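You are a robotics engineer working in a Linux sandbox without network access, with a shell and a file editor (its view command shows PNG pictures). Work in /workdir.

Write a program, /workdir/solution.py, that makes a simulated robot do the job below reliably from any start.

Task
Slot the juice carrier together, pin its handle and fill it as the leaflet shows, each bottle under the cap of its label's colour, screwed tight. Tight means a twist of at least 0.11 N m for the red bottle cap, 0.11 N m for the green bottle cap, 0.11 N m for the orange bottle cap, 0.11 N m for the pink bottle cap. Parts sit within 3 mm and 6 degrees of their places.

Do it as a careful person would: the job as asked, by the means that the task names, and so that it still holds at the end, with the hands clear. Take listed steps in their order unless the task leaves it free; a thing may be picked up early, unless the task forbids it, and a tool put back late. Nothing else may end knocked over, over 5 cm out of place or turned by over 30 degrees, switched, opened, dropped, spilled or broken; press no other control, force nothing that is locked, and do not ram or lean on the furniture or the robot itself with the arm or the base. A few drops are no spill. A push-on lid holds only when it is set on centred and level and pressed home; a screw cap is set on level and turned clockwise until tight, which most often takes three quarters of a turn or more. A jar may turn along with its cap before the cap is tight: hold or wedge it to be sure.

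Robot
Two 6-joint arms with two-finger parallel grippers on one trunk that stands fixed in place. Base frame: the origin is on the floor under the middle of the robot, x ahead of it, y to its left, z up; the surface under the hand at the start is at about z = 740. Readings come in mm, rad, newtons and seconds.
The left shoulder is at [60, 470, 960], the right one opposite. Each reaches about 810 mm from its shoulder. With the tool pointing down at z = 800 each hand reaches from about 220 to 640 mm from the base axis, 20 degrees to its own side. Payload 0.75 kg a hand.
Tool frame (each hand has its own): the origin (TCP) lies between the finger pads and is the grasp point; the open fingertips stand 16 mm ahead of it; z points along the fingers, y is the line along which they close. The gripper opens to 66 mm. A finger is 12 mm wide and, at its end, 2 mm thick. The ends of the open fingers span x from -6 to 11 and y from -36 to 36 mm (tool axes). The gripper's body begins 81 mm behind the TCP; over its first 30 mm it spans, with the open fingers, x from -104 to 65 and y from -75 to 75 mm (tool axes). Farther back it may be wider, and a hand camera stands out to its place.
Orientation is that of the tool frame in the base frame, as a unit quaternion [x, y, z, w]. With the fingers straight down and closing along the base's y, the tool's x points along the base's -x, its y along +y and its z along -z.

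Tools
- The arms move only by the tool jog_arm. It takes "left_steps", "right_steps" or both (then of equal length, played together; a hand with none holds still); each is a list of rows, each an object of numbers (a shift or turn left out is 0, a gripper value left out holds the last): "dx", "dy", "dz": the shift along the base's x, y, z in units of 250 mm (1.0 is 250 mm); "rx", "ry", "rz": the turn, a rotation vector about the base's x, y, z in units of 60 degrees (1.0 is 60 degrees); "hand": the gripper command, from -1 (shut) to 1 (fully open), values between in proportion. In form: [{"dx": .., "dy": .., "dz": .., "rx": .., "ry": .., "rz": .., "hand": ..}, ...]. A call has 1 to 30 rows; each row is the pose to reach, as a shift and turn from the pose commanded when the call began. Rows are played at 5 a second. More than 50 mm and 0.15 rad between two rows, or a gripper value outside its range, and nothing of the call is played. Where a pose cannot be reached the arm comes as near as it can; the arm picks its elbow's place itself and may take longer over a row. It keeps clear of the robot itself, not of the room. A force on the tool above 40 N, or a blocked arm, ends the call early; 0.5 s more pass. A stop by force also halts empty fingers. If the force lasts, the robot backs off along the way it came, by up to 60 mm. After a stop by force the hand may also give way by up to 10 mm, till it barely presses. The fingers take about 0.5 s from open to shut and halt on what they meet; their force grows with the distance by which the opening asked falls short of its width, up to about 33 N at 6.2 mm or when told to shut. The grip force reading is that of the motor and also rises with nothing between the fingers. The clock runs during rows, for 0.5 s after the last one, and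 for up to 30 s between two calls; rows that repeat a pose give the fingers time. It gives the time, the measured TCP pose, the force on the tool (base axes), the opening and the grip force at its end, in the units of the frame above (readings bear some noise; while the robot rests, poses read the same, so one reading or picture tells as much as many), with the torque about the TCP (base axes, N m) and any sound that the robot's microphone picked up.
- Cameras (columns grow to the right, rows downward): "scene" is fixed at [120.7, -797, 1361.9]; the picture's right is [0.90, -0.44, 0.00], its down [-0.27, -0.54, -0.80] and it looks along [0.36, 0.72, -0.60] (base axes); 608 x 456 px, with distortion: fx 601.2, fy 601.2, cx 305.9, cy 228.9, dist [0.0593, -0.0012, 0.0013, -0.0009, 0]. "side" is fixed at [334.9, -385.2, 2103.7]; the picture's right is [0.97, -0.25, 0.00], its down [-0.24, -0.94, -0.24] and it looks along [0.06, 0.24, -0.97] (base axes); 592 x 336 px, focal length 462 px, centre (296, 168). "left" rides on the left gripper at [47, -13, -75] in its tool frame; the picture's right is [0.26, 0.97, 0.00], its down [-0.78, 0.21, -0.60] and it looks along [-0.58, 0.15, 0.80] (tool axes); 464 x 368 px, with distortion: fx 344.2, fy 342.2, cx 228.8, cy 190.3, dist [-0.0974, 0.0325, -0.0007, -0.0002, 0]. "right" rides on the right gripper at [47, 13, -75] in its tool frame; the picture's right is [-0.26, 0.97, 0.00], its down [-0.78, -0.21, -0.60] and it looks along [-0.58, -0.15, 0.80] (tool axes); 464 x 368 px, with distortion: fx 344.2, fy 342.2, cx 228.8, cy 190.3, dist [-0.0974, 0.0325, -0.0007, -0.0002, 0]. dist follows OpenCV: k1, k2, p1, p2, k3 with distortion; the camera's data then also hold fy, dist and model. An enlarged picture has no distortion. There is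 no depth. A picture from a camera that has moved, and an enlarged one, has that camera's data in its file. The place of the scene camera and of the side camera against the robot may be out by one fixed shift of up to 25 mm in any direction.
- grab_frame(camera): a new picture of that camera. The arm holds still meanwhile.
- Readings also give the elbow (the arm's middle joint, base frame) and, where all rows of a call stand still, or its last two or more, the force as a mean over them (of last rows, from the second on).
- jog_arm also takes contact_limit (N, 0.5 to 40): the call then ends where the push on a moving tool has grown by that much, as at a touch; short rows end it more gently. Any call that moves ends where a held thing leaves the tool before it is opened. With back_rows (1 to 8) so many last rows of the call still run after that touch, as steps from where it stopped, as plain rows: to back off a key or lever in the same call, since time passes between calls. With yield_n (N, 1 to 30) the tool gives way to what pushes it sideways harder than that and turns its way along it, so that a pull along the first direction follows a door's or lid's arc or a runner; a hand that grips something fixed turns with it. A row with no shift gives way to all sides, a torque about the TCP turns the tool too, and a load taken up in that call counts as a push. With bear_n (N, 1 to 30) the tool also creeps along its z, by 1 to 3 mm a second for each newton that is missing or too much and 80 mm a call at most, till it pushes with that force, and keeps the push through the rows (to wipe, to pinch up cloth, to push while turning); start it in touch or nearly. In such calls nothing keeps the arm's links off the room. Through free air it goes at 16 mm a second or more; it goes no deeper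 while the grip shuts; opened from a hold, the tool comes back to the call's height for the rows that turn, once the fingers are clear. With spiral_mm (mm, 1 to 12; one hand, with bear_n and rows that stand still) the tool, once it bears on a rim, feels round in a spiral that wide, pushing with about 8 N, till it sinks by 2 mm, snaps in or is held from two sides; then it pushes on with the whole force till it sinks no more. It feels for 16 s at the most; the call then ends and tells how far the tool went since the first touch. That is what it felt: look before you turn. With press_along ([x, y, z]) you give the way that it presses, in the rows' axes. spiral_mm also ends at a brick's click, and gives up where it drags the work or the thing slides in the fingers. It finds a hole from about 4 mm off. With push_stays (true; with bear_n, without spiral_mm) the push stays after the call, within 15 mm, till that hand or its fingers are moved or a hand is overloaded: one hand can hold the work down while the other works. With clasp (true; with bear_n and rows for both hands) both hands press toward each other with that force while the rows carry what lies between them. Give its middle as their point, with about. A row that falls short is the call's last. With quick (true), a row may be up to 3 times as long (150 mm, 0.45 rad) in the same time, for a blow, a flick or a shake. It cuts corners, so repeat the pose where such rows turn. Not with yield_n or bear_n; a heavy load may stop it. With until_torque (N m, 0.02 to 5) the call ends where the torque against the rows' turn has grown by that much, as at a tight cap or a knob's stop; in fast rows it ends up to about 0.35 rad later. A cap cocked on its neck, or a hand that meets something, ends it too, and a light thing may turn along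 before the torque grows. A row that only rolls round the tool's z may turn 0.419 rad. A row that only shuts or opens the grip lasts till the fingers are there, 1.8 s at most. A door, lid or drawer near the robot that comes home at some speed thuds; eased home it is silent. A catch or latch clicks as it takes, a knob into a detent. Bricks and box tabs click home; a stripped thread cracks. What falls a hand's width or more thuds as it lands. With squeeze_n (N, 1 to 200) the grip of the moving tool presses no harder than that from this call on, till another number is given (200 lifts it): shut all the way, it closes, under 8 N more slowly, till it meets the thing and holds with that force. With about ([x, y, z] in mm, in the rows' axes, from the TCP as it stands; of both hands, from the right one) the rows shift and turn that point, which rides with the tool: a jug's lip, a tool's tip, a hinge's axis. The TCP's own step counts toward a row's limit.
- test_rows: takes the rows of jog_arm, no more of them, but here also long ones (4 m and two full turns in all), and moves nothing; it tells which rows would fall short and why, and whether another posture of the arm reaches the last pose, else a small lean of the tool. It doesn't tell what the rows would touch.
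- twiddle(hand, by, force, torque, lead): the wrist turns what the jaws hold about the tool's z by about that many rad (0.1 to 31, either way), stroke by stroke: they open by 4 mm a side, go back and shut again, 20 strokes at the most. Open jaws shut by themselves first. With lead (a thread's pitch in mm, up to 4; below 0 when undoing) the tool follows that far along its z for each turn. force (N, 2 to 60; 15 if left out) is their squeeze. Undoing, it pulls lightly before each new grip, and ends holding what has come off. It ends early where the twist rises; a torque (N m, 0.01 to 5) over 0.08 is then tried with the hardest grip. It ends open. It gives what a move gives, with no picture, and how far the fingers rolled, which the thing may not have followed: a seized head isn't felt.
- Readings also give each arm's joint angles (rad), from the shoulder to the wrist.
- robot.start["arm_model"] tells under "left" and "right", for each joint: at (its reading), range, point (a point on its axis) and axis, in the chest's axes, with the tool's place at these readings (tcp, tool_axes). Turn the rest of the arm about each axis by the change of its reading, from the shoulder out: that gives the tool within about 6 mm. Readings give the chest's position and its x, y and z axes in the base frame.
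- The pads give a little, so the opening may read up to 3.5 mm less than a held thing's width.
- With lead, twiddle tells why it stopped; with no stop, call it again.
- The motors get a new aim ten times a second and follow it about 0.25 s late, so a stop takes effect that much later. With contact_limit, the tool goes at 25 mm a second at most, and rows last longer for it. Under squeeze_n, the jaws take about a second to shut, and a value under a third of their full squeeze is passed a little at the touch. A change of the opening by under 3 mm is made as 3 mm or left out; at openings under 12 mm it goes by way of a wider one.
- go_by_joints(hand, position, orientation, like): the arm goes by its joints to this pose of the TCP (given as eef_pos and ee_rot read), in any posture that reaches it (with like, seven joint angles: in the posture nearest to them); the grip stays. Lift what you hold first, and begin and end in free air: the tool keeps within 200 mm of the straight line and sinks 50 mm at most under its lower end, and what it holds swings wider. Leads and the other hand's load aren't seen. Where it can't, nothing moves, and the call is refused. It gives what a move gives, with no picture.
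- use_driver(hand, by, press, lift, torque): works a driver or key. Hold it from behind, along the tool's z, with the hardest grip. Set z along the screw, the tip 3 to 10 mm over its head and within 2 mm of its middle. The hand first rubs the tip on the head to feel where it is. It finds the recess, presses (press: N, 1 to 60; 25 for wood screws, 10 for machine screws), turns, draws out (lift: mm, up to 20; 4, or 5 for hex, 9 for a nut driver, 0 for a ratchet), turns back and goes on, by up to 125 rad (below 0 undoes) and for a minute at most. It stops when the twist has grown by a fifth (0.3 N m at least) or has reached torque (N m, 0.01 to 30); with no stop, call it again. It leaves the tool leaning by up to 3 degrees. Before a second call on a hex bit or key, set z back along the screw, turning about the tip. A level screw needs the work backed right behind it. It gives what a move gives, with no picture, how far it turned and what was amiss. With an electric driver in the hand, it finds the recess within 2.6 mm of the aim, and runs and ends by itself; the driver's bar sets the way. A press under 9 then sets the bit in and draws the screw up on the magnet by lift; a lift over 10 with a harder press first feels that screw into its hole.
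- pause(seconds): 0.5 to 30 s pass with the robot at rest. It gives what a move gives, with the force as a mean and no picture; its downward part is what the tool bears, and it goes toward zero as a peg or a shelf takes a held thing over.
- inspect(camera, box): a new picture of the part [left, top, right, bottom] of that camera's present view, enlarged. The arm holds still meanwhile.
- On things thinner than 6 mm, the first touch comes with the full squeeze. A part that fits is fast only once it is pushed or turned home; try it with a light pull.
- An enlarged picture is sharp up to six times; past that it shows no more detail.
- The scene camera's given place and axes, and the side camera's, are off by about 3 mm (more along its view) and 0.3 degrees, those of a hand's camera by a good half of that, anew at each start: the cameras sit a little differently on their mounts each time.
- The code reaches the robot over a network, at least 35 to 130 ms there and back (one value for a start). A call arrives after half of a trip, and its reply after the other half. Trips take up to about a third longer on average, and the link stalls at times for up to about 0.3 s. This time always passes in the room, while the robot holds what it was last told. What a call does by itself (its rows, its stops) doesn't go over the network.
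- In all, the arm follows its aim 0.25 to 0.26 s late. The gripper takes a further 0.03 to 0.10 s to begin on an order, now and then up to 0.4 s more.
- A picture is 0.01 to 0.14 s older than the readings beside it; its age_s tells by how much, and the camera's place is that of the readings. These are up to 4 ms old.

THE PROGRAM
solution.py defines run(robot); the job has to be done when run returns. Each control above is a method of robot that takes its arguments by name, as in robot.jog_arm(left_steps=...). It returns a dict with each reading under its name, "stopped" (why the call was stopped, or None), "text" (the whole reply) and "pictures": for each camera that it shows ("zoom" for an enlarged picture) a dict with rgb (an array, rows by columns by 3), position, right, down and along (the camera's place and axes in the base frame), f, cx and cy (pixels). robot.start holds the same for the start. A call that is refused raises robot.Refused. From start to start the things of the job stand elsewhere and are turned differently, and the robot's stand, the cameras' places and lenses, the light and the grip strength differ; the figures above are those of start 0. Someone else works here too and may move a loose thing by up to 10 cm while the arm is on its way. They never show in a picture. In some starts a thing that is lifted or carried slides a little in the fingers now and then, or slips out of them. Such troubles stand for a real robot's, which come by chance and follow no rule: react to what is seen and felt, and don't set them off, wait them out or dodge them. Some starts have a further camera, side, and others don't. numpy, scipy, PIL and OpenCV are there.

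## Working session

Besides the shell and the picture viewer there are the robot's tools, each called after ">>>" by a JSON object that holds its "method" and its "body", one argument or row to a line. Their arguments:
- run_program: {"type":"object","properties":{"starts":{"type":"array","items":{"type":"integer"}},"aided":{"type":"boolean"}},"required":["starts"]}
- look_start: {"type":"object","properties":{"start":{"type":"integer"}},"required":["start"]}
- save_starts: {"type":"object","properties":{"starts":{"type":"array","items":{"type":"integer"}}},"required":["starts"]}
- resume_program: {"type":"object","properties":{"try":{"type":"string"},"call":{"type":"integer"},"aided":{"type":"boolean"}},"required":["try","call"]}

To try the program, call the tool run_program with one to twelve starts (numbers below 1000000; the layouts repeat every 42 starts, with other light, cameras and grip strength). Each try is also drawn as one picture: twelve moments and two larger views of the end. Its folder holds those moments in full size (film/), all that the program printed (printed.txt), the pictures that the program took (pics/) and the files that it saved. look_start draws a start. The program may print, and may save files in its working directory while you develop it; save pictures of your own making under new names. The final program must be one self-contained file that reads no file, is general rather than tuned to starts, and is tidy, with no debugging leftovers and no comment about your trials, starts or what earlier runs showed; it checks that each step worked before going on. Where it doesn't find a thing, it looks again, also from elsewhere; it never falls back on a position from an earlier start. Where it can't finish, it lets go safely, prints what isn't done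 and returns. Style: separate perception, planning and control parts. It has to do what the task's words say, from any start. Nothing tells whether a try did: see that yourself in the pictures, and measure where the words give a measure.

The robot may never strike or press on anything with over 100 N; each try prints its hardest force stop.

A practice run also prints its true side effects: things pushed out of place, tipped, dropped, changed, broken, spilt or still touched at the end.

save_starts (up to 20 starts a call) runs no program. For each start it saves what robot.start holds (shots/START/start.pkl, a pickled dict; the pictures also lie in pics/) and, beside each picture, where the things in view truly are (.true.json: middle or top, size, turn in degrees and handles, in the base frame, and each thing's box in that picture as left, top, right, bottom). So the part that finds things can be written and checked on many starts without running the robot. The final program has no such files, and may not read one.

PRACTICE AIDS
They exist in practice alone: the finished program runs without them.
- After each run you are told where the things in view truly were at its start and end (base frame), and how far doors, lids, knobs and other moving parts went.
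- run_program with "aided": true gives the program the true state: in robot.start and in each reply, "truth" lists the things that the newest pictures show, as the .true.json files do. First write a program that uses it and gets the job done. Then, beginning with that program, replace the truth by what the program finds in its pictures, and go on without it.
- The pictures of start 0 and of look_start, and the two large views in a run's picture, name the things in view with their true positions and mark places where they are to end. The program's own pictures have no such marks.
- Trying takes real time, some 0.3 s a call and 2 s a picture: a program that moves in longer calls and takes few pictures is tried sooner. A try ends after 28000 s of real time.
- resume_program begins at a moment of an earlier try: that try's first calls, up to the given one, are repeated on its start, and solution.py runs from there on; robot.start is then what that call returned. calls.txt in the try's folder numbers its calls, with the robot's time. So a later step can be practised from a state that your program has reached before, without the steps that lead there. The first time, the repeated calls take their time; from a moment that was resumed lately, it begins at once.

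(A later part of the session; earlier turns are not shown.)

```bash
cd /workdir && sed -n 1,420p src/e_plan.py
```

```text
from d_find import *
# ======================================================================== planning

PAD = 2.0               # tool x of the middle of the finger pads
TIP = 16.0              # tool z of the fingertips
APPROACH = 45.0         # length of the last straight stretch to a grasp
ROOM = 5.0              # what the hand keeps between itself and loose things
BLOCKED = 4.0           # cost of having to move a loose thing out of the way
FOREARM = 38.0          # radius of the forearm
THICKNESS = {'cross': 6, 'side': 6, 'handle': 6, 'pin': 16, 'bottle': 26, 'cap': 30}


class Scene:
    """What stands on the table, as last seen."""

    def __init__(self, things, front, left):
        self.things, self.front, self.left = things, front, left
        # Only as far as the things of the job stand is the table known to be bare.
        self.right = min(thing.T[1, 3] for thing in things if thing.kind not in ('stranger', 'leaflet')) - 20
        self.carrier = things[0]
        self.cargo, self.pinned = [], []

    def only(self, things):
        """The same table with other things on it."""
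        scene = copy.copy(self)
        scene.things = things
        return scene

    def on_table(self, area):
        """The part of an area that is on the table."""
        return np.clip(area[0], self.front - 20, None), np.clip(area[1], self.right - 100, self.left)

    def all(self, *kinds):
        return [thing for thing in self.things if thing.kind in kinds]

    def fixed(self, but=()):
        return solids([thing for thing in self.things if not thing.loose], but)

    def loose(self, but=()):
        return [thing for thing in self.things if thing.loose and thing not in but]

    def solids(self, but=()):
        return solids(self.things, but)

    def screens(self, but=()):
        """The solids that hide what is behind them."""
        return solids(self.things, list(but) + self.all('stand'))

    def move_carrier(self, T):
        for thing in self.cargo:
            thing.T = T @ inv(self.carrier.T) @ thing.T
        self.carrier.T = T

    def move(self, thing, T):
        if thing is self.carrier:
            self.move_carrier(T)
        thing.T = T

    def load(self, thing):
        """Notes that a thing is now in the carrier and goes where that goes."""
        thing.loose = False
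        self.cargo.append(thing)

    def unload(self, thing):
        thing.loose = thing.kind in LOOSE
        self.cargo = [other for other in self.cargo if other is not thing]

    def build_in(self, thing, place):
        """Makes a thing that is home a part of the carrier."""
        self.things.remove(thing)
        self.cargo.remove(thing)
        self.carrier.shape = self.carrier.shape.plus(thing.shape, place)

    def pins_left(self):
        return [pin for pin in self.all('pin') if pin not in self.pinned]

    def first(self, kind, colour=None):
        return next(thing for thing in self.things if (thing.kind, thing.colour) == (kind, colour))


def clearance(parts, poses, obstacles, enough=20.0):
    """Least distance from obstacles of solids that ride at each of the poses, up to enough."""
    shape, poses = poses.shape[:-2], poses.reshape(-1, 4, 4)
    R, p = poses[:, :3, :3], poses[:, :3, 3]
    least = np.full(len(poses), float(enough))
    for part in parts:
        centres = R @ part.centre + p
        for obstacle in obstacles:
            near = np.flatnonzero((obstacle.distance(centres) < part.radius + enough) & (least > -3))
            if not len(near):
                continue
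            normals = obstacle.planes[:, :3] @ R[near]
            offsets = (p[near] @ obstacle.planes[:, :3].T + obstacle.planes[:, 3])[..., None]
            close = (normals @ part.corners.T + offsets).min(2).max(1) < least[near]
            near, normals, offsets = near[close], normals[close], offsets[close]
            edges = (normals @ part.points.T + offsets).max(1).min(1) - part.growth
            corners = part.distance((obstacle.corners - p[near, None]) @ R[near]).min(1) - obstacle.growth
            least[near] = np.minimum(least[near], np.minimum(edges, corners))
    return least.reshape(shape)


def height_of(parts, poses):
    """How far the lowest corner of the solids is above the table."""
    return np.min([(poses[..., 2, :3] @ part.corners.T).min(-1) - part.growth for part in parts], 0) \
        + poses[..., 2, 3] - TABLE


def risk(chain, poses, width, fixed, loose):
    """Cost of having the gripper at each pose: strain, narrow gaps, and loose things in the way."""
    parts = gripper(width)
    cost = np.where(height_of(parts, poses) > 1, chain.strain(poses), np.inf)
    ok = np.isfinite(cost)
    room, elbow_room = clearance(parts, poses[ok], fixed, 12), clearance(parts, poses[ok], loose, 15)
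    forearm = chain.forearm(poses[ok])
    low = forearm[..., 2].min(0) < TABLE + DECK + HANDLE_TOP + FOREARM + 10
    for hull in fixed if low.any() else []:
        room[low] = np.minimum(room[low], hull.distance(forearm[:, low]).min(0) - FOREARM)
    cost[ok] += np.where(room > -1, 2 * np.exp(-room / 2.5), np.inf)
    cost[ok] += BLOCKED * np.exp((ROOM - elbow_room).clip(None, 0) / 2.5)
    return cost


def in_the_way(sweeps, things):
    """The things that the hand comes too near to; a sweep is an opening of the fingers and a row of tool poses."""
    return [thing for thing in things
            if any(clearance(gripper(width), poses, thing.hulls(), ROOM).min() < ROOM for width, poses in sweeps)]


def swept_by(sweeps):
    return [hull.moved(T) for width, poses in sweeps for hull in gripper(width) for T in poses[::max(2, len(poses) // 4)]]


def grip_at(point, tilt, flip, beyond, azimuth=0.0):
    """Tool pose, in a thing's frame, with the pads on a point and the fingertips somewhat beyond it."""
    return shift(point) @ pointing(azimuth, tilt * DEG, flip * np.pi) @ shift(-PAD, 0, beyond - TIP)


def grips(kind, far=True):
    """The ways to hold a kind of thing, and their costs; the far ones only serve to bring it nearer.

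    The fingers close along the thing's y.  A pin whose head cannot be reached so is taken by its shaft or its ends.
    """
    points, tilts, beyond = {
        'cross': ([(s, 0, WALL - 9) for s in (-26, 26)], (0, 10, 20, 30, 40), 9),
        'side': ([(s, 0, WALL - 7) for s in (-32, -25, -18)], (0, 15, 25, 30, 35, 40), 7),
        'handle': ([(s, 0, HANDLE_TOP - 9) for s in (-22, 0)], (0, 15, 30, 45), 12),
        'pin': ([(0, 0, 2)], (-30, -15, 0, 15, 30), 5),
        'bottle': ([(0, 0, BOTTLE_TOP - 7)], (0, 12, 20, 28, 36, 45), 6),
        'cap': ([(0, 0, 10)], (0, 12, 20, 28, 36), 5)}[kind]
    options = [(*option, beyond, 0, 0) for option in itertools.product(points, tilts, (0, 1))]
    steep = {'pin': (-50, -45, -40, 40, 45, 50), 'bottle': (55, 60), 'cap': (41, 46, 50)}.get(kind, ())
    options += [(points[0], tilt, 0, beyond, 0, 0) for tilt in steep if far]
    if kind == 'pin':
        options += [((PIN_SHAFT, 0, .5), tilt, 0, 3.5, 0, 1) for tilt in steep[:3]]
        options += [((PIN_SHAFT / 2, 0, 1), tilt, 0, 3.5, way * np.pi / 2, 1.2)
                    for way in (-1, 1) for tilt in (28, *steep[3:])]
    return (np.array([grip_at(*option[:-1]) for option in options]),
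            np.array([(tilt / 42) ** 2 + (point[0] / 70) ** 2 + .15 * flip + extra
                      for point, tilt, flip, *_, extra in options]))


def pads_of(grips):
    """Where the pads bear on a thing."""
    return (grips @ [PAD, 0, TIP - 4, 1])[..., :3]


def span_of(kind, grip):
    """How far apart a thing keeps the fingers in a grip."""
    if kind == 'pin' and abs(grip[0, 1]) > .7:
        return PIN_HEAD + PIN_SHAFT
    return 6 if kind == 'pin' and pads_of(grip)[0] > PIN_SHAFT / 2 + 4 else THICKNESS[kind]


def likenesses(kind):
    """The turns about its upright axis that leave a thing the same."""
    count = 16 if kind in ROUND else 1 if kind == 'pin' else 2
    return np.array([spin(Z * 2 * np.pi * k / count) for k in range(count)])


class Berth:
    """Where a thing is to go and the way there.

    Stations are (distance, pose of the thing against its goal), from the goal outward.
    The thing may be let go at the first few of them.  Nearer than the mouth, it may touch;
    nearer than the throat, its own notches begin to take hold.
    Where not every grip will do, the holds are those that will, and their costs.
    """

    def __init__(self, goals, stations, stops=1, mouth=0.0, throat=0.0, costs=0.0, holds=None):
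        self.goals, self.costs = np.reshape(goals, (-1, 4, 4)), np.ravel(costs)
        self.distances, self.offsets = np.array([d for d, _ in stations]), np.array([T for _, T in stations])
        self.stops, self.mouth, self.throat, self.holds = stops, mouth, throat, holds

    @staticmethod
    def from_above(goals, heights, **options):
        return Berth(goals, [(height, shift(0, 0, height)) for height in heights], **options)

    def offset(self, distance):
        k = np.clip(np.searchsorted(self.distances, distance) - 1, 0, len(self.distances) - 2)
        near, far = self.distances[k:k + 2]
        return between(self.offsets[k], self.offsets[k + 1], (distance - near) / (far - near))


def berth_for(kind, host, place):
    """The berth of a part at its place in the carrier, or of a cap on its bottle; these keep off the handle."""
    goal = host @ place
    if kind == 'pin':
        goal = goal @ shift(-PIN_SHORT, 0, 0) @ rolled(place, PIN_ROLL)
        stations = [(distance, shift(-distance, 0, 0)) for distance in (0, 7, 14, 23)]
        return Berth(goal, stations, mouth=PIN_SHAFT - PIN_SHORT, holds=(PIN_GRIP[None], np.zeros(1)))
    mouth = 8 if kind in ('cross', 'cap') else WALL
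    if kind in ROUND:
        stations = [(height, shift(0, 0, height)) for height in (0, mouth / 2, mouth, mouth + 8)]
        stations.append((mouth + 20, shift(-12, 0, mouth + 20)))
        return Berth(goal, stations, mouth=mouth, holds=grips(kind, far=False))
    heights = {'side': (0, 6, 12, 17, 30, 45)}.get(kind, (0, mouth / 2, mouth)) + (mouth + 13,)
    return Berth.from_above(goal, heights, stops=4 if kind == 'side' else 1, mouth=mouth, throat=31 * (kind != 'cross'))


Transfer = collections.namedtuple('Transfer', 'cost side grip likeness opening lean goal turn short sweeps')


def approaches(kind, span):
    """Openings of the fingers round a thing, leans of the hand, and their costs.

    A lean, which is a rotation vector, keeps the hand off the thing's neighbours or lets it reach farther.
    """
    plain = [(span + play, np.zeros(3), cost) for play, cost in ((16, 0), (10, .15), (6, .4))]
    leans = {('side', 6): [(12, 6 * X, .7)],
             ('pin', 16): [(28, 12 * X, .8), (28, 24 * X, 1.4), (32, 15 * Z, .7), (34, 28 * Z, 1.2), (34, 36 * Z, 2.2)],
             ('pin', 6): [(20, 15 * Z, .7), (24, 30 * Z, 1.2), (28, 42 * Z, 1.8)],
             ('pin', PIN_HEAD + PIN_SHAFT): [(span + 14, 9 * Z, .9)],
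             ('bottle', span): [(span + 12, 8 * Z, .3)], ('cap', span): [(span + 12, 8 * Z, .3)]}.get((kind, span), [])
    return plain + [(width, way * lean * DEG, cost) for width, lean, cost in leans for way in (-1, 1)]


def leant(kind, grips, lean):
    """Grips with the hand leant about the upper edge of a side board, or about the spot where it takes a thing."""
    pivots = pads_of(grips) * X * (kind == 'pin') + Z * (WALL - 10) * (kind == 'side')
    grips = spin(lean) @ grips
    grips[..., :3, 3] += pivots - pivots @ rot(lean).T + Z * 7 * abs(lean[0]) * (kind == 'pin')
    return grips


def pick_path(tools):
    return np.array([tools @ shift(0, 0, -back) for back in (0, 15, 30, APPROACH)] + [shift(0, 0, 25) @ tools])


def pick_costs(scene, chain, thing, holds):
    """For each likeness of a thing and each grip: the cost of taking it, and the approach for that."""
    frames, chain = (thing.T @ likenesses(thing.kind))[:, None], chain.stretched() if thing.loose else chain
    fixed, loose = scene.fixed([thing]), solids(scene.loose([thing]))
    spans = np.array([span_of(thing.kind, hold) for hold in holds])
    least, ways = np.zeros((len(frames), len(holds))), np.zeros((len(frames), len(holds)), int)
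    for span in set(spans):
        costs = [risk(chain, pick_path(frames @ leant(thing.kind, holds[spans == span], lean)), width, fixed, loose)
                 .max(0) + extra for width, lean, extra in approaches(thing.kind, span)]
        least[:, spans == span], ways[:, spans == span] = np.min(costs, 0), np.argmin(costs, 0)
    return least, ways


def ease(scene, chains, thing):
    """The least cost of taking a thing."""
    holds, costs = grips(thing.kind)
    return min((pick_costs(scene, chain, thing, holds)[0] + costs).min() for chain in chains.values())


def plan_transfer(scene, chains, thing, berth, held=None):
    """The best way to take a thing to a berth in one grip, which may be one that holds it already; or None."""
    holds, hold_costs = berth.holds or grips(thing.kind) if held is None else (held[None], np.zeros(1))
    turns = likenesses(thing.kind)
    stations = (berth.goals[:, None] @ berth.offsets[:, None, None] @ turns).reshape(len(berth.offsets), -1, 4, 4)
    goal_costs = np.repeat(berth.costs + np.zeros(len(berth.goals)), len(turns))
    fixed, loose = scene.fixed([thing]), scene.loose([thing])
    best = None
    for side, chain in chains.items():
        picks, ways = pick_costs(scene, chain, thing, holds) if held is None else np.zeros((2, 1, 1), int)
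        for g in np.argsort(picks.min(0) + hold_costs):
            k = picks[:, g].argmin()
            if not picks[k, g] + hold_costs[g] < (best.cost if best else np.inf):
                break
            path, span = stations @ holds[g], span_of(thing.kind, holds[g])
            carrying, release = risk(chain, path, span, fixed, solids(loose)), span + 6
            costs = np.maximum(np.maximum.accumulate(carrying[::-1])[::-1][:berth.stops],
                               risk(chain, pick_path(path[:berth.stops])[:3], release, fixed, solids(loose)).max(0))
            costs = costs + .05 * berth.distances[:berth.stops, None] + goal_costs
            stop, j = np.unravel_index(costs.argmin(), costs.shape)
            cost = picks[k, g] + hold_costs[g] + costs[stop, j]
            if cost < (best.cost if best else np.inf):
                opening, lean, _ = approaches(thing.kind, span)[ways[k, g]]
                tool = thing.T @ turns[k] @ leant(thing.kind, holds[g], lean)
                sweeps = [(opening, pick_path(tool)), (release, path[stop:, j]), (release, pick_path(path[stop, j]))]
                best = Transfer(cost, side, holds[g], turns[k], opening, lean, berth.goals[j // len(turns)],
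                                turns[j % len(turns)], berth.distances[stop], sweeps)
    return best


def free_places(scene, thing, keep_out, sweeps):
    """Places (x, y, yaw) on bare parts of the table for a loose thing, its poses there, and the room to spare."""
    is_pin = thing.kind == 'pin'
    yaws = np.arange(12 if is_pin else 1) * 30 * DEG
    places = grid((scene.front + 40, 700), (scene.right, scene.left - 45), 14, yaws)
    poses = np.array([flat(*place, TABLE + 8 * is_pin) for place in places])
    middles = (poses @ [12 * is_pin, 0, 0, 1])[:, :3] * [1, 1, 0]
    room = np.full(len(places), np.inf)
    for hulls, spare in [(keep_out, 10)] + [(other.hulls(), 18) for other in scene.things if other is not thing]:
        for hull in hulls:
            tall = 18 * (hull.corners[:, 2].max() > TABLE + 45) + 10 * (thing.kind == 'bottle')
            for z in (10, 45):
                room = np.minimum(room, hull.distance(middles + (TABLE + z) * Z) - 20 - spare - tall)
    for hull in swept_by(sweeps):
        for z in np.arange(10, thing.shape.corners[:, 2].max() + 15, 20):
            room = np.minimum(room, hull.distance(middles + (TABLE + z) * Z) - 38)
    return places[room > 0], poses[room > 0], room[room > 0]


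def plan_parking(scene, chains, thing, takers, keep_out=(), sweeps=(), grip=None, count=10):
    """A berth on bare parts of the table from where one of the takers can fetch a thing with ease."""
    places, poses, room = free_places(scene, thing, keep_out, sweeps)
    (holds, hold_costs), turns = grips(thing.kind), likenesses(thing.kind)[::2]
    fixed, loose, width = scene.fixed([thing]), solids(scene.loose([thing])), THICKNESS[thing.kind] + 10
    fetches = poses[:, None] @ turns @ (holds[4] if grip is None else grip)
    taking = np.min([chains[side].strain(fetches).min(1) for side in takers], 0)
    brink = np.minimum(places[:, 0] - scene.front, scene.left - places[:, 1]) - 40
    costs = taking + np.exp(-room / 20) + np.linalg.norm(poses[:, :3, 3] - thing.T[:3, 3], axis=1) / 600
    costs += (1.2 if thing.kind == 'bottle' else .5) * np.exp(-brink / 30)
    rows = np.flatnonzero(np.isfinite(costs))
    giving = []
    for chain in chains.values():
        picks = pick_costs(scene, chain, thing, holds)[0].min(0) + hold_costs
        for g in np.flatnonzero(np.isfinite(picks)):
            giving += [(chain, hold, picks[g], picks[g] + chain.strain(poses[rows] @ hold)) for hold in turns @ holds[g]]
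    if not giving or not len(rows):
        return None
    guesses = np.array([guess for *_, guess in giving])
    order = np.argsort(costs[rows] + guesses.min(0))[:400]
    rows, choices = rows[order], guesses.argmin(0)[order]
    costs = costs[rows] - taking[rows]
    costs += np.min([risk(chains[side], fetches[rows], width, fixed + list(keep_out), loose).min(1) for side in takers], 0)
    for choice in set(choices):
        chain, hold, pick, _ = giving[choice]
        path = pick_path(poses[rows[choices == choice]] @ hold)
        costs[choices == choice] += pick + risk(chain, path, width, fixed, loose).max(0)
    found = peaks(places[rows], 1 / costs, 0, 20, count)
    goals = [flat(*place, poses[0, 2, 3]) for place, _ in found]
    return goals and Berth.from_above(goals, (0, 15, 35), costs=[.5 / score for _, score in found])


Reach = collections.namedtuple('Reach', 'cost side choice sweeps')


def plan_reach(scene, chains, paths, widths, costs, but=()):
    """The best of several ways, each a row of tool poses with the fingers that wide, and its arm; or None."""
    fixed, loose, best = scene.fixed(but), scene.loose(but), None
    for side, chain in chains.items():
        totals = costs + np.max([risk(chain, paths[:, k], width, fixed, solids(loose))
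                                 for k, width in enumerate(widths)], 0)
        if totals.min() < (best.cost if best else np.inf):
            best = Reach(totals.min(), side, totals.argmin(), [(max(widths), paths[totals.argmin()])])
    return best


def tap_paths(board):
    """Ways to bring the shut fingertips down on the higher end of a board."""
    x = 26 * np.sign(board.T[2, 0] + 1e-9) * (board.kind == 'cross' or abs(board.T[2, 0]) > DEG)
    top = apply(board.T, [x, 0, HANDLE_TOP if board.kind == 'handle' else WALL])
    options = list(itertools.product((-1, 1), (0, 15, 30), (0, 1)))
    tools = np.array([grip_at(top, tilt, flip, 0, yaw_of(board.T) + way * np.pi / 2) for way, tilt, flip in options])
    return (np.array([[shift(0, 0, height) @ tool for height in (40, 15, 0)] for tool in tools]),
            np.array([(tilt / 25) ** 2 for _, tilt, _ in options]))


# ------------------------------------------------------------------------ pins

PIN_SHORT = 13.0        # how far a pin still sticks out when the hand lets it go
PIN_CAUGHT = 5.0        # how much more of it may do so if the handle holds it up
PIN_ROLL = 19 * DEG     # the roll that keeps the fingers clear of the boards meanwhile
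PIN_GRIP = grip_at((-2, 0, 3), 10, 0, 5)
PIN_SPAN = 2 * FORK_Y + PIN_HEAD        # over the fork and the head of a pin that is home
SQUEEZES = [(20, 0), (30, 0), (42, 0), (30, 1), (42, 1)]       # tilt and flip of the tool


def rolled(place, angle):
    """A roll of a pin that leans the hand on it away from the middle of the carrier."""
    return spin(X * np.sign(place[0, 3]) * angle)


def squeezing(place, choice, middle, above):
    """Tool pose against the carrier with the fingers astride fork and pin, their tips above its axis."""
    tilt, flip = SQUEEZES[choice]
    return grip_at((place[0, 3], middle, PIN_Z), tilt, flip, -above, np.pi * (place[0, 3] > 0))


def squeeze_paths(place):
    """Ways to squeeze a pin home, against the carrier: paths, widths and costs."""
    paths = [[squeezing(place, choice, middle, above) for middle, above in ((-18, APPROACH), (-18, 20), (-18, 0), (-10, 4))]
             for choice in range(len(SQUEEZES))]
    return np.array(paths), (66, 66, 66, 52), np.array([(tilt / 45) ** 2 + .15 * flip for tilt, flip in SQUEEZES])


def square_paths(place):
    """The way to roll a pin that is home by its head, against the carrier: paths, widths and costs."""
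    path = [place @ rolled(place, roll) @ grip_at((-2, 0, 5), 10, 0, 4.3) @ shift(0, 0, -back)
            for roll, back in ((PIN_ROLL, APPROACH), (PIN_ROLL, 15), (PIN_ROLL, 0), (2 * DEG, 0), (2 * DEG, 20))]
    return np.array([path]), (24, 24, 24, 17, 17), np.zeros(1)


# ------------------------------------------------------------------------ caps

Stroke = collections.namedtuple('Stroke', 'cost side rim top start sweep')
CAP_SET = BOTTLE_TOP - 8        # height of a cap's rim above its bottle's foot when it is set on
CAP_DOWN = BOTTLE_TOP - 10.5    # and when it is screwed down
THREAD = 2.75 / (2 * np.pi)     # mm that it sinks per rad
RIM_OPENING, TOP_OPENING = 37.0, 22.0


def rim_grip(tilt, flip):
    return grip_at((0, 0, 8), tilt, flip, 8)
```

```bash
cd /workdir && cat src/f_control.py; sed -n 1,110p src/a_geometry.py
```

```text
from e_plan import *
# ======================================================================== control


class Trouble(Exception):
    """A step did not work out."""


class OutOfReach(Trouble):
    """A step cannot be done where the carrier stands."""


class Missing(Trouble):
    """A thing is not where it should be."""

    def __init__(self, thing):
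        super().__init__(f'the {thing} is not where it should be')
        self.thing = thing


class Link:
    """The robot and its latest readings."""

    def __init__(self, robot):
        self.robot, self.readings = robot, robot.start

    def ask(self, name, **arguments):
        try:
            return getattr(self.robot, name)(**arguments)
        except self.robot.Refused as refusal:
            raise Trouble(f'the robot refused {name}: {refusal}') from None

    def call(self, name, **arguments):
        self.readings = self.ask(name, **arguments)
        return self.readings

    def picture(self, camera, box=None):
        if box is None:
            return self.ask('grab_frame', camera=camera)['pictures'][camera]
        return self.ask('inspect', camera=camera, box=box)['pictures']['zoom']


class Arm:
    """Moves one arm.  Each joint's command leads its target by what sag and friction take away."""

    SAG = np.array([0, 2.6, 2.2, 11, 8, 0]) * 1e-3              # rad per N m of weight
    PLAY = np.array([1.5, 0, 0, 2.5, 3, 3]) * 1e-3              # rad lost to friction
    PLAY_GAIN = np.array([0, 1.8, 1.7, 2, 2, 0]) * 1e-3         # and more of it per N m of weight
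    SOFTNESS = np.array([4, 5.8, 5.8, 24, 13, 40]) * 1e-3       # rad per N m of load
    FINEST = np.array([.6, .7, .8, 1.5, 1.5, 3]) * 1e-3         # smaller moves are left out
    TRIFLE = np.array([2, 4, 4, 0, 0, 0]) * 1e-3                # smaller moves back are left to other joints

    def __init__(self, link, side, calibration):
        self.link, self.side, self.calibration = link, side, calibration
        self.learnt, self.heading, self.bias = np.zeros((2, 6)), np.zeros(6), np.zeros(6)
        self.target = self.aim = self.rest = self.q
        self.sent = NOMINAL[side].tool(self.aim)
        self.in_step = False                # whether the robot's own aim is known exactly
        self.held, self.in_hand, self.opening = None, None, self.width

    @property
    def chain(self):
        return self.calibration.chains[self.side]

    @property
    def q(self):
        return NOMINAL[self.side].joints_read(self.link.readings, self.side)

    @property
    def T(self):
        return self.chain.tool(self.q)

    @property
    def width(self):
        return self.link.readings[self.side + '_gripper_width']

    @property
    def twist(self):
        """The moment about the tool's z, friction and all."""
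        return self.link.readings[self.side + '_moment'] @ self.T[:3, 2]

    @property
    def span(self):
        """The width of what the fingers hold."""
        return span_of(self.held.kind, inv(self.in_hand))

    def holds(self, span):
        """Whether the shut fingers are as far apart as a thing of that width keeps them."""
        return abs(self.width - span + 1) < 3.5

    def lead(self, q):
        weight = self.chain.weight(q)
        learnt = self.learnt.mean(0) + self.heading * (self.learnt[1] - self.learnt[0]) / 2
        return self.bias - self.SAG * weight + self.heading * (self.PLAY + self.PLAY_GAIN * np.abs(weight)) + learnt

    def jump(self, q):
        """Goes through free air by the robot's own planning, after which its aim is known."""
        aim = q - self.SAG * self.chain.weight(q) + self.learnt.mean(0)
        T = NOMINAL[self.side].tool(aim)
        self.link.call('go_by_joints', hand=self.side, position=T[:3, 3].tolist(),
                       orientation=Rotation.from_matrix(T[:3, :3]).as_quat().tolist(), like=np.insert(q, 2, 0).tolist())
        self.heading, self.bias = np.zeros(6), np.zeros(6)
        self.target, self.aim, self.sent, self.in_step = q, aim, T, True

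    def send(self, poses, opening=None, **options):
        """Plays commanded poses; returns why the robot stopped, if it did."""
        path = []
        for A, B in zip([self.sent] + poses, poses):
            count = int(max(gap(A, B) / 48, np.linalg.norm(untwist(inv(A) @ B)[3:]) / .145)) + 1
            path += [between(A, B, (k + 1) / count) for k in range(count)]
        hand = {} if opening is None else {'hand': float(np.clip(opening / 33 - 1, -1, 1))}
        self.opening = self.opening if opening is None else opening
        for first in range(0, len(path), 30):
            rows = [np.r_[(T[:3, 3] - self.sent[:3, 3]) / 250, rotvec(T[:3, :3] @ self.sent[:3, :3].T) / (60 * DEG)]
                    for T in path[first:first + 30]]
            rows = [dict(zip(('dx', 'dy', 'dz', 'rx', 'ry', 'rz'), row.tolist()), **hand) for row in rows]
            reply = self.link.call('jog_arm', **{self.side + '_steps': rows}, **options)
            self.sent = path[first + len(rows) - 1]
            if reply['stopped']:
                self.target = self.aim = self.q
                self.sent, self.in_step = NOMINAL[self.side].tool(self.aim), False
                self.heading, self.bias = np.zeros(6), .85 * self.SAG * self.chain.weight(self.aim)
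            if self.held and opening is None and not self.holds(self.span):
                lost, self.held = self.held, None
                raise Missing(lost)
            if reply['stopped']:
                return reply['stopped']
        return None

    @property
    def focus(self):
        """The point that matters most, against the tool: the fingertips, or the leading end of what they hold."""
        if not self.held:
            return shift(PAD, 0, TIP - 6)
        return self.in_hand @ shift((PIN_HEAD / 2 + PIN_SHAFT) * (self.held.kind == 'pin'), 0, 0)

    def miss(self, T):
        """How far the focus is from where a tool pose would have it."""
        return (self.T @ self.focus - T @ self.focus)[:3, 3]

    def sparing(self, at, q):
        """Joint angles that do for q without turning a heavy joint back by a trifle, which it does badly."""
        change, frozen = q - at, np.zeros(6, bool)
        for _ in range(3):
            stuck = (change * self.heading < 0) & (np.abs(change) < self.TRIFLE)
            if not stuck.any():
                break
            frozen |= stuck
            J = self.chain.jacobian(q, (self.chain.tool(q) @ self.focus)[:3, 3]) * np.repeat([1, 70], 3)[:, None]
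            change = np.zeros(6)
            change[~frozen] = np.linalg.lstsq(J[:, ~frozen], J @ (q - at), rcond=None)[0]
        return at + change

    def follow(self, joints, free=True, push=0.0, exact=False, **options):
        """Goes through joint angles.  In free air the arm learns from where it ends; in touch it may push."""
        if not np.isfinite(joints).all():
            raise Trouble('a pose is out of reach')
        start = at = self.q if free else self.target
        poses = []
        for q, force in zip(joints, np.zeros((len(joints), 3)) + push):
            q = q if exact else self.sparing(at, q)
            moves = np.abs(q - at) > self.FINEST
            at, self.heading = np.where(moves, q, at), np.where(moves, np.sign(q - at), self.heading)
            self.aim = np.where(moves, q + self.lead(q), self.aim)
            load = self.chain.jacobian(q)[:3].T @ force / 1000
            poses.append(NOMINAL[self.side].tool(self.aim + self.SOFTNESS * load))
        self.target = at
        stopped = self.send(poses, **options)
        if free and not stopped:
            q = self.q
            miss = self.aim - q - self.lead(q)
            share = np.where((q - start) * self.heading > .0015, .7, miss * self.heading > 0)
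            self.learnt[(self.heading > 0).astype(int), np.arange(6)] += share * miss
            self.learnt = self.learnt.clip(-.02, .02)
        return stopped

    def travel(self, corners, step):
        """Goes along straight lines in joint space and slows down towards the end."""
        line = [self.q]
        for q in corners:
            line += list(joint_line(self.chain, line[-1], q, step))
        ending = [line[-1] + share * (line[-2] - line[-1]) for share in (.45, .15, 0, 0)]
        return self.follow(line[1:-1] + ending)

    def glide(self, T, step=10.0, free=True, **options):
        """Goes along a straight line to a tool pose."""
        start = self.T if free else self.chain.tool(self.target)
        count = int(max(gap(start, T), 200 * np.linalg.norm(untwist(inv(start) @ T)[3:])) / step) + 1
        poses = np.array([between(start, T, min(k / count, 1)) for k in range(1, count + 2)])
        return self.follow(self.chain.solve(poses), free, **options)

    def settle(self, T, tolerance=.7, tries=3, across=None, degrees=.9):
        """Corrects the pose till the focus is within a tolerance, or only across a direction."""
        for _ in range(tries):
            miss = self.miss(T) if across is None else np.cross(self.miss(T), across)
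            if np.linalg.norm(miss) < tolerance and np.linalg.norm(untwist(inv(T) @ self.T)[3:]) < degrees * DEG:
                break
            self.glide(T)

    def grip(self, opening, squeeze=200):
        return self.send([self.sent] * 3, opening, squeeze_n=squeeze)


class Eyes:
    """Takes pictures and works out where their cameras were and what of the robot they show."""

    def __init__(self, link, arms, calibration):
        self.link, self.arms, self.calibration = link, arms, calibration
        self.wide = {camera: View(picture, camera) for camera, picture in link.readings['pictures'].items()
                     if camera in ('scene', 'side')}

    def posture(self):
        return {side: (arm.q, arm.width) for side, arm in self.arms.items()}

    def place(self, view):
        view.T = self.calibration.camera_pose(view.camera, view.given, view.joints)
        view.doubt = spread(0, 0) if view.camera in SIDES else spread(1.2, .05)
        view.blockers = []
        for side, (q, width) in view.posture.items():
            chain = self.calibration.chains[side]
            if side == view.camera:
                view.blockers += [finger.moved(chain.tool(q)).grown(1) for finger in fingers(width)]
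            else:
                view.blockers += [hull.grown(1.5) for hull in arm_solids(chain, q, width)]
        return view

    def snap(self, camera, box=None):
        view = View(self.link.picture(camera, box), camera, self.arms[camera].q if camera in SIDES else None)
        view.posture = self.posture()
        if camera in self.wide:
            if box is None:
                self.wide[camera] = view
            view.white = self.wide[camera].balance()
        return self.place(view)

    def overview(self):
        return [self.snap(camera) for camera in list(self.wide)]

    def close_ups(self, points, others=(), margin=12.0):
        """Enlarged pictures of points, from each fixed camera that sees a fair part of them."""
        views = []
        for camera, wide in self.wide.items():
            wide.posture = self.posture()
            if self.place(wide).sees(points, others).mean() > .15:
                pixels = wide.pixels(points)
                low, high = pixels.min(0), pixels.max(0)
                half = (high - low) / 2 + margin * wide.scale(points.mean(0))
                half = wide.size * np.clip((half / wide.size).max(), 1 / 12, .5)
                middle = np.clip((low + high) / 2, half, wide.size - half)
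                views.append(self.snap(camera, [int(v) for v in np.r_[middle - half, middle + half]]))
        return views
"""Builds the juice carrier, pins its handle, fills it and screws the caps on.

Parts of this file: geometry, models, perception, planning, control, the job.
Lengths are in mm, angles in rad, forces in N.  A pose is a 4 x 4 matrix.
"""
import collections
import copy
import itertools

import cv2
import numpy as np
from scipy.spatial import ConvexHull
from scipy.spatial.transform import Rotation

# ======================================================================== geometry

X, Y, Z = np.eye(3)
DEG = np.pi / 180
TABLE = 740.0
SIDES = {'left': -1, 'right': 1}
OTHER = {'left': 'right', 'right': 'left'}


def unit(v):
    return v / (np.linalg.norm(v, axis=-1, keepdims=True) + 1e-12)


def wrap(angle, period=2 * np.pi):
    return (angle + period / 2) % period - period / 2


def rot(v):
    """Rotation matrix of a rotation vector."""
    return cv2.Rodrigues(np.asarray(v, float))[0]


def rotvec(R):
    return Rotation.from_matrix(R).as_rotvec()


def pose(R, p):
    T = np.eye(4)
    T[:3, :3], T[:3, 3] = R, p
    return T


def shift(*p):
    return pose(np.eye(3), np.ravel(p))


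def spin(v):
    return pose(rot(v), 0)


def flat(x, y, yaw=0.0, z=TABLE):
    return pose(rot(Z * yaw), [x, y, z])


def inv(T):
    return pose(T[:3, :3].T, -T[:3, :3].T @ T[:3, 3])


def apply(T, points):
    return np.asarray(points) @ T[:3, :3].T + T[:3, 3]


def twist(x):
    return pose(rot(x[3:]), x[:3])


def untwist(T):
    return np.r_[T[:3, 3], rotvec(T[:3, :3])]


def yaw_of(T):
    return np.arctan2(T[1, 0], T[0, 0])


def lean_of(T):
    return np.arccos(np.clip(T[2, 2], -1, 1))


def gap(A, B):
    return np.linalg.norm(A[:3, 3] - B[:3, 3])


def alike(A, B, mm, degrees):
    return gap(A, B) < mm and abs(yaw_of(inv(A) @ B)) < degrees * DEG


def between(A, B, t):
    R = rot(t * rotvec(B[:3, :3] @ A[:3, :3].T)) @ A[:3, :3]
    return pose(R, A[:3, 3] + t * (B[:3, 3] - A[:3, 3]))


DOWN = spin(Y * np.pi)


def pointing(azimuth, tilt, roll=0.0):
    """Tool turned from straight down so that it points out towards an azimuth."""
    return spin(Z * azimuth) @ spin(-Y * tilt) @ DOWN @ spin(Z * roll)


class Chain:
    """Kinematics and weight of one arm, from the joint angles as they are read.

    Its errors are the offsets of the six joints, a twist of its foot and a twist of its camera.
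    """

    UPPER = np.array([59.55, 0, 300])
```

```bash
cd /workdir && python t32.py; grep -n "pin" runs/042_start64/log.txt | sed -n 1,60p | cut -c1-230
```

```text
1 040_start46 [-1.8 -0.7 -0.9] pin [-15.2  [(3.5, 2.07), (12.5, 0.81)]
2 040_start46 [-1.6  0.1 -0.5] pin [-15.5  [(-0.5, 1.61), (9.5, 1.05)]
3 040_start48 [-0.1 -0.1 -1.1] pin [-14.0  [(-0.5, 1.46), (11.5, 0.5)]
4 040_start48 [-2.8  0.5 -0.8] pin [-14.3  [(-0.5, 1.24), (9.5, 0.89)]
5 040_start50 [-0.3  0.4  0.5] pin [-13.9  [(-0.5, 1.62), (14.5, 0.56)]
6 040_start50 [-1.5 -0.1  0.7] pin [-16.9  [(-0.5, 1.1), (11.5, 0.45)]
7 040_start52 [-5.   0.3 -2.1] pin [-21.1  [(1.5, 1.72), (7.5, 1.09)]
8 040_start52 [-1.5  0.4  0.3] pin [-15.1  [(-0.5, 1.3), (11.5, 0.89)]
9 040_start53 [-1.  -0.2 -0.5] pin [-17.2  [(-0.5, 2.01), (10.5, 1.3)]
10 040_start60 [-2.4 -0.1 -0. ] pin [-19.0  [(-0.5, 1.71), (9.5, 1.25)]
11 040_start60 [-2.7  0.6 -0.7] pin [-17.7  [(-0.5, 1.14), (9.5, 0.7)]
12 040_start61 [-1.2 -0.9 -0. ] pin [-15.5  [(-0.5, 1.78), (11.5, 1.27)]
13 040_start61 [-13.    2.7  -2.2  [-7.8  1.8 [(-0.5, 1.62), (0.5, 1.18)]
14 040_start61 [-7.8  1.8 -0.8]  [-6.3  1.1 [(-0.5, 1.61), (4.5, 0.82)]
15 040_start61 [-6.3  1.1  0. ]  [-8.   1.4 [(-0.5, 1.61), (6.5, 0.59)]
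16 040_start61 [-8.   1.4  0.6]  [-7.6  1.5 [(-0.5, 1.6), (5.5, 0.63)]
17 040_start61 [-7.6  1.5  1. ]  [(-0.5, 1.44), (6.5, 0.46)]
18 041_start42 [-2.1  0.5  0.3] pin [-17.7  [(-0.5, 1.79), (11.5, 1.06)]
19 041_start42 [ 0.6 -0.3  0.1] pin [-12.5  [(0.5, 0.85), (15.5, 0.31)]
20 041_start53 [-1.5  0.3 -1.3] pin [-18.2  [(-0.5, 2.03), (9.5, 1.27)]
21 041_start53 [-13.1   1.3  -1.9  [-9.8  3.8 [(-0.5, 1.66), (-1.5, 0.39)]
22 041_start53 [-9.8  3.8  1. ]  [-2.  0. - [(-0.5, 1.65), (-0.5, 0.98)]
23 041_start53 [-2.  0. -0.] pin [-12.1  [(-1.5, 1.6), (9.5, 0.97)]
24 041_start54 [ 0.1 -0.1 -0.9] pin [-13.9  [(-1.5, 1.69), (10.5, 1.15)]
25 041_start54 [-12.2   0.6  -2.2  [-9.   0.5 [(2.5, 1.74), (0.5, 0.85)]
26 041_start54 [-9.   0.5 -1.8] pin [-25.5  [(1.5, 1.73), (6.5, 1.04)]
27 041_start55 [-4.4  0.4  0.4] pin [-21.5  [(-0.5, 1.61), (6.5, 1.1)]
28 041_start55 [ 0.1  0.6 -1.4] pin [-14.8  [(-0.5, 1.49), (12.5, 0.98)]
29 041_start56 [ 1.2 -0.1 -0. ] pin [-14.8  [(-1.5, 1.86), (12.5, 1.12)]
30 041_start56 [-1.3 -0.1 -0.4] pin [-14.2  [(-0.5, 1.45), (11.5, 0.75)]
31 041_start61 [-2.2 -0.6 -1.5] pin [-15.2  [(-0.5, 1.92), (9.5, 1.12)]
32 041_start61 [-3.5  0.7  0.1] pin [-15.6  [(-0.5, 1.58), (8.5, 0.8)]
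33 042_start52 [-1.  -0.3 -0.3] pin [-16.4  [(2.5, 1.69), (12.5, 0.91)]
34 042_start52 [-2.   0.3 -1.5] pin [-15.7  [(-1.5, 1.45), (8.5, 0.9)]
35 042_start55 [-2.1 -0.8 -0.2] pin [-19.2  [(-0.5, 1.67), (10.5, 1.2)]
36 042_start55 [-0.4  0.8 -0.8] pin [-16.6  [(-1.5, 0.94), (10.5, 0.91)]
37 042_start59 [-2.3  0.3  0.4] pin [-18.3  [(-1.5, 1.76), (10.5, 1.18)]
38 042_start59 [ 0.5  0.5 -0.9] pin [-12.8  [(-0.5, 1.27), (13.5, 0.35)]
39 042_start64 [-7.  -0.4 -3.1] pin [-25.4  [(-0.5, 2.0), (-0.5, 1.84)]
40 042_start64 [-12.8   2.3  -1.6  [-9.   0.7 [(-1.5, 1.51), (-0.5, 1.31)]
41 042_start64 [-9.   0.7 -2.4] pin [-25.4  [(-1.5, 1.42), (0.5, 0.9)]
42 042_start65 [-0.8 -0.4 -0.1] pin [-14.9  [(0.5, 0.43), (16.5, 0.3)]
43 042_start65 [-4.1  0.2  0.1] pin [-17.5  [(1.5, 1.2), (8.5, 0.86)]
44 042_start66 [ 0.2 -1.1 -2.1] pin [-13.8  [(-0.5, 1.5), (6.5, 0.67)]
45 042_start67 [-2.6 -0.2 -0.5] pin [-16.9  [(-1.5, 1.9), (8.5, 1.21)]
46 042_start67 [-0.8  0.6  0. ] pin [-14.5  [(-0.5, 1.42), (12.5, 0.96)]
56:found pink bottle 0.71 [ 355.1 -262.1]
60:found pink cap 0.91 [ 633.9 -217.8]
63:found pin 0.94 [397.1   3.7]
64:found pin 0.82 [267.3 -83.1]
69:drag plan (right 1.90 13 [pin])
70:plan pin (right 2.16 15.00 32 0 [])
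71:#2 c63 sight pin right+scene m0.40/134 [16.0 21.5 -0.1 | -0.0 0.0 12.5] sd [0.3 0.2 1.1] colour 0.00
72:#3 c67 relocate pin scene+scene m0.00/0 [51.6 47.9 0.0 | 0.0 0.0 13.6] sd [0. 0. 0.] sure 0.73
73:plan pin (right 1.56 0.00 32 0 [])
74:#4 c72 sight pin right+scene m0.94/179 [0.3 -0.3 -0.1 | -0.0 0.2 -0.6] sd [0.3 0.1 0.8] colour 1.00
77:#5 c87 load pin right+scene m0.95/66 [-0.2 0.6 -0.7 | 0.2 0.1 -0.1] sd [0.3 0.2 0.6]
182:== step 8 bringing the hole for pin 1 within reach call 376 t 522.3 real 534 peak MB 340 now 272 cpu 60
184:== step 9 pushing pin 1 home call 377 t 522.3 real 563 peak MB 369 now 324 cpu 81
185:plan pin None
186:plan pin (right 2.79 0.00 32 0 [])
187:#36 c383 sight pin right+scene m0.98/115 [-0.4 2.2 0.1 | 0.0 0.1 2.3] sd [0.3 0.1 0.8] colour 0.99
190:#37 c398 load pin right+scene m0.92/75 [0.4 0.6 -0.4 | 0.3 1.8 -0.1] sd [0.4 0.2 0.7]
192:plan pin (left 1.42 10.00 32 0 [])
193:#38 c410 sight pin left+scene m0.99/147 [-0.3 -3.9 -0.4 | 0.0 0.0 0.1] sd [0.5 0.1 0.8] colour 1.00
196:#39 c423 load pin left+scene m0.95/60 [0.5 -1.0 -0.7 | 0.2 -0.0 0.3] sd [0.5 0.2 0.7] m0.95/992 [1.2 0.6 0.7 | 0.2 -0.1 -0.0] sd [0.1 0.1 0.2]
197:#40 c426 load pin left+scene m0.93/60 [-0.2 -0.2 0.2 | 0.1 -0.4 0.3] sd [0.5 0.2 0.7] m0.95/988 [-0.3 -0.1 1.1 | 0.2 -0.1 -0.0] sd [0.1 0.2 0.2]
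202:#41 c433 load pin left+scene m0.96/53 [-0.1 -0.1 0.2 | 0.0 0.3 0.0] sd [0.5 0.2 0.7] m0.93/996 [1.1 -2.7 3.0 | 0.0 -0.0 -1.4] sd [0.1 0.2 0.2]
203:pin off [-7.  -0.4 -3.1]
204:#42 c437 seat pin left m0.79/70 [-7.0 0.2 1.2 | 3.3 0.4 1.3] sd [0.2 0.1 0.3] m0.98/262 [-0.5 5.1 0.2 | -0.3 0.5 -0.1] sd [0.1 0.3 0.4]
205:MISFIT pin [-25.4 0.3 2.8 | -16.2 0.3 1.2]
207:#43 c440 seat pin left m0.88/96 [-1.0 0.3 0.6 | -19.4 0.7 0.7] sd [0.1 0.1 0.3] m0.96/735 [-0.9 0.1 0.5 | 0.2 -0.0 -0.0] sd [0.1 0.1 0.1]
212:#44 c459 seat pin left m0.83/42 [-4.8 -3.5 -1.1 | 19.0 -0.9 4.6] sd [0.2 0.2 0.3] m0.99/604 [2.4 -7.3 0.3 | 0.1 -0.1 4.6] sd [0.2 0.1 0.1]
213:MISFIT pin [9.3 -0.0 0.0 | 0.2 -0.0 -0.0]
214:== step 10 bringing the hole for pin 2 within reach call 459 t 676.3 real 689 peak MB 369 now 324 cpu 85
216:== step 11 pushing pin 2 home call 460 t 676.3 real 705 peak MB 369 now 326 cpu 98
217:plan pin (right 7.98 10.00 28 0 [orange bottle])
227:plan pin (right 3.82 10.00 28 0 [])
228:#47 c496 sight pin right+scene m0.98/123 [-0.5 -0.0 0.1 | 0.1 0.2 1.2] sd [0.4 0.2 0.7] colour 0.99
231:#48 c507 load pin right m0.91/54 [2.2 0.7 0.6 | 0.2 -0.3 0.6] sd [0.5 0.2 0.7] m0.98/183 [-0.3 0.4 1.4 | 0.1 0.1 0.1] sd [0.1 0.3 0.3]
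232:#49 c509 load pin right m0.96/54 [-0.2 0.2 0.4 | 0.2 0.4 -0.2] sd [0.5 0.2 0.7] m0.96/189 [0.0 0.2 1.2 | 0.1 0.1 0.0] sd [0.1 0.3 0.3]
239:#50 c516 load pin right m1.00/45 [-0.0 0.0 0.1 | 0.2 1.1 -0.3] sd [0.5 0.2 0.7] m0.97/154 [-2.8 4.8 1.7 | 0.1 0.1 2.8] sd [0.2 0.3 0.4]
240:pin off [-12.8   2.3  -1.6]
241:#51 c520 load pin right+scene m0.98/54 [-0.3 0.1 0.3 | 0.2 -0.1 -0.1] sd [0.5 0.2 0.7] m0.98/768 [0.5 -0.0 1.2 | -0.0 -0.1 0.1] sd [0.1 0.1 0.2]
248:#52 c528 load pin right m1.00/39 [0.3 -0.1 0.0 | -0.1 -0.4 -0.1] sd [0.5 0.2 0.7] m0.94/154 [-1.1 4.6 1.1 | 0.0 -0.1 2.5] sd [0.2 0.3 0.4]
249:pin off [-9.   0.7 -2.4]
250:#53 c533 seat pin right+scene m0.75/138 [-12.3 0.8 1.2 | -11.0 -0.2 -0.4] sd [0.2 0.1 0.2] m0.98/904 [0.1 0.0 1.1 | 0.0 -0.2 0.1] sd [0.1 0.2 0.2]
251:MISFIT pin [-25.4 0.4 1.3 | 8.1 -0.2 -0.5]
253:#54 c536 seat pin right m0.73/89 [3.8 -0.4 0.7 | 0.2 1.3 -0.9] sd [0.1 0.2 0.3] m0.96/735 [0.1 -0.6 0.9 | 0.1 -0.1 0.1] sd [0.1 0.1 0.1]
258:#55 c556 seat pin right m1.00/55 [-1.5 -0.3 0.0 | -33.6 -0.5 -0.3] sd [0.2 0.2 0.2] m0.96/684 [0.1 0.0 0.5 | 0.1 -0.0 -0.4] sd [0.2 0.1 0.1]
259:MISFIT pin [-0.9 -0.3 -0.5 | -14.6 -0.4 0.0]
261:#56 c560 seat pin right+scene m0.92/99 [0.7 -0.1 0.9 | -3.4 -0.1 -0.2] sd [0.2 0.2 0.2] m0.98/736 [0.1 0.3 0.8 | 0.0 -0.2 -0.1] sd [0.1 0.2 0.2]
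265:#57 c575 seat pin right+scene m0.92/97 [-0.3 0.3 0.9 | -3.7 -0.7 0.3] sd [0.2 0.1 0.2] m0.93/773 [-0.2 0.2 0.8 | 0.1 -1.0 0.2] sd [0.1 0.2 0.2]
266:MISFIT pin [-0.7 -0.3 -1.3 | -2.7 -0.6 0.1]
297:== step 14 standing the pink bottle in its cell call 643 t 945.2 real 984 peak MB 369 now 325 cpu 120
298:plan pink bottle (right 0.50 12.00 42 0.00 [])
299:#64 c648 sight pink bottle right+scene m0.91/159 [-2.2 0.1 -1.2 | -0.1 0.0 0.0] sd [0.3 0.4 0.7] colour 0.83
302:#65 c660 load pink bottle right+scene m0.89/132 [-2.3 -0.0 3.4 | -0.5 0.4 -0.0] sd [0.3 0.1 0.5] m0.95/1096 [-0.4 -0.0 0.2 | 0.3 0.5 -0.1] sd [0.1 0.1 0.2]
303:#66 c663 load pink bottle right+scene m0.91/128 [-0.3 0.2 0.9 | 0.1 -0.1 -0.0] sd [0.3 0.1 0.5] m0.95/1045 [0.1 0.1 0.7 | 0.3 0.4 0.0] sd [0.1 0.1 0.2]
308:#67 c688 seat pink bottle right+scene m0.88/149 [1.5 -2.7 0.5 | -0.4 0.3 -0.0] sd [0.3 0.1 0.5] m0.98/1123 [0.1 -0.1 0.4 | 0.3 0.4 -0.0] sd [0.1 0.1 0.1]
309:MISFIT pink bottle [1.3 -2.8 0.9 | -0.4 0.3 -0.0]
386:== step 19 screwing the pink cap on call 963 t 1385.3 real 1486 peak MB 369 now 325 cpu 129
387:#89 c966 seat pink bottle right+scene m0.83/177 [1.4 0.2 2.4 | -0.0 -0.0 0.2] sd [0.2 0.1 0.5] m0.96/1318 [-0.7 0.0 0.8 | -0.0 0.0 0.2] sd [0.1 0.1 0.2]
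388:MISFIT pink bottle [2.9 -1.8 1.6 | -0.0 0.0 0.0]
389:plan pink cap (right 1.96 20.00 46 0.00 [])
390:#90 c971 sight pink cap right+scene m0.89/109 [-0.2 0.5 0.5 | -0.1 0.0 0.0] sd [0.4 0.2 0.6] colour 1.00
```

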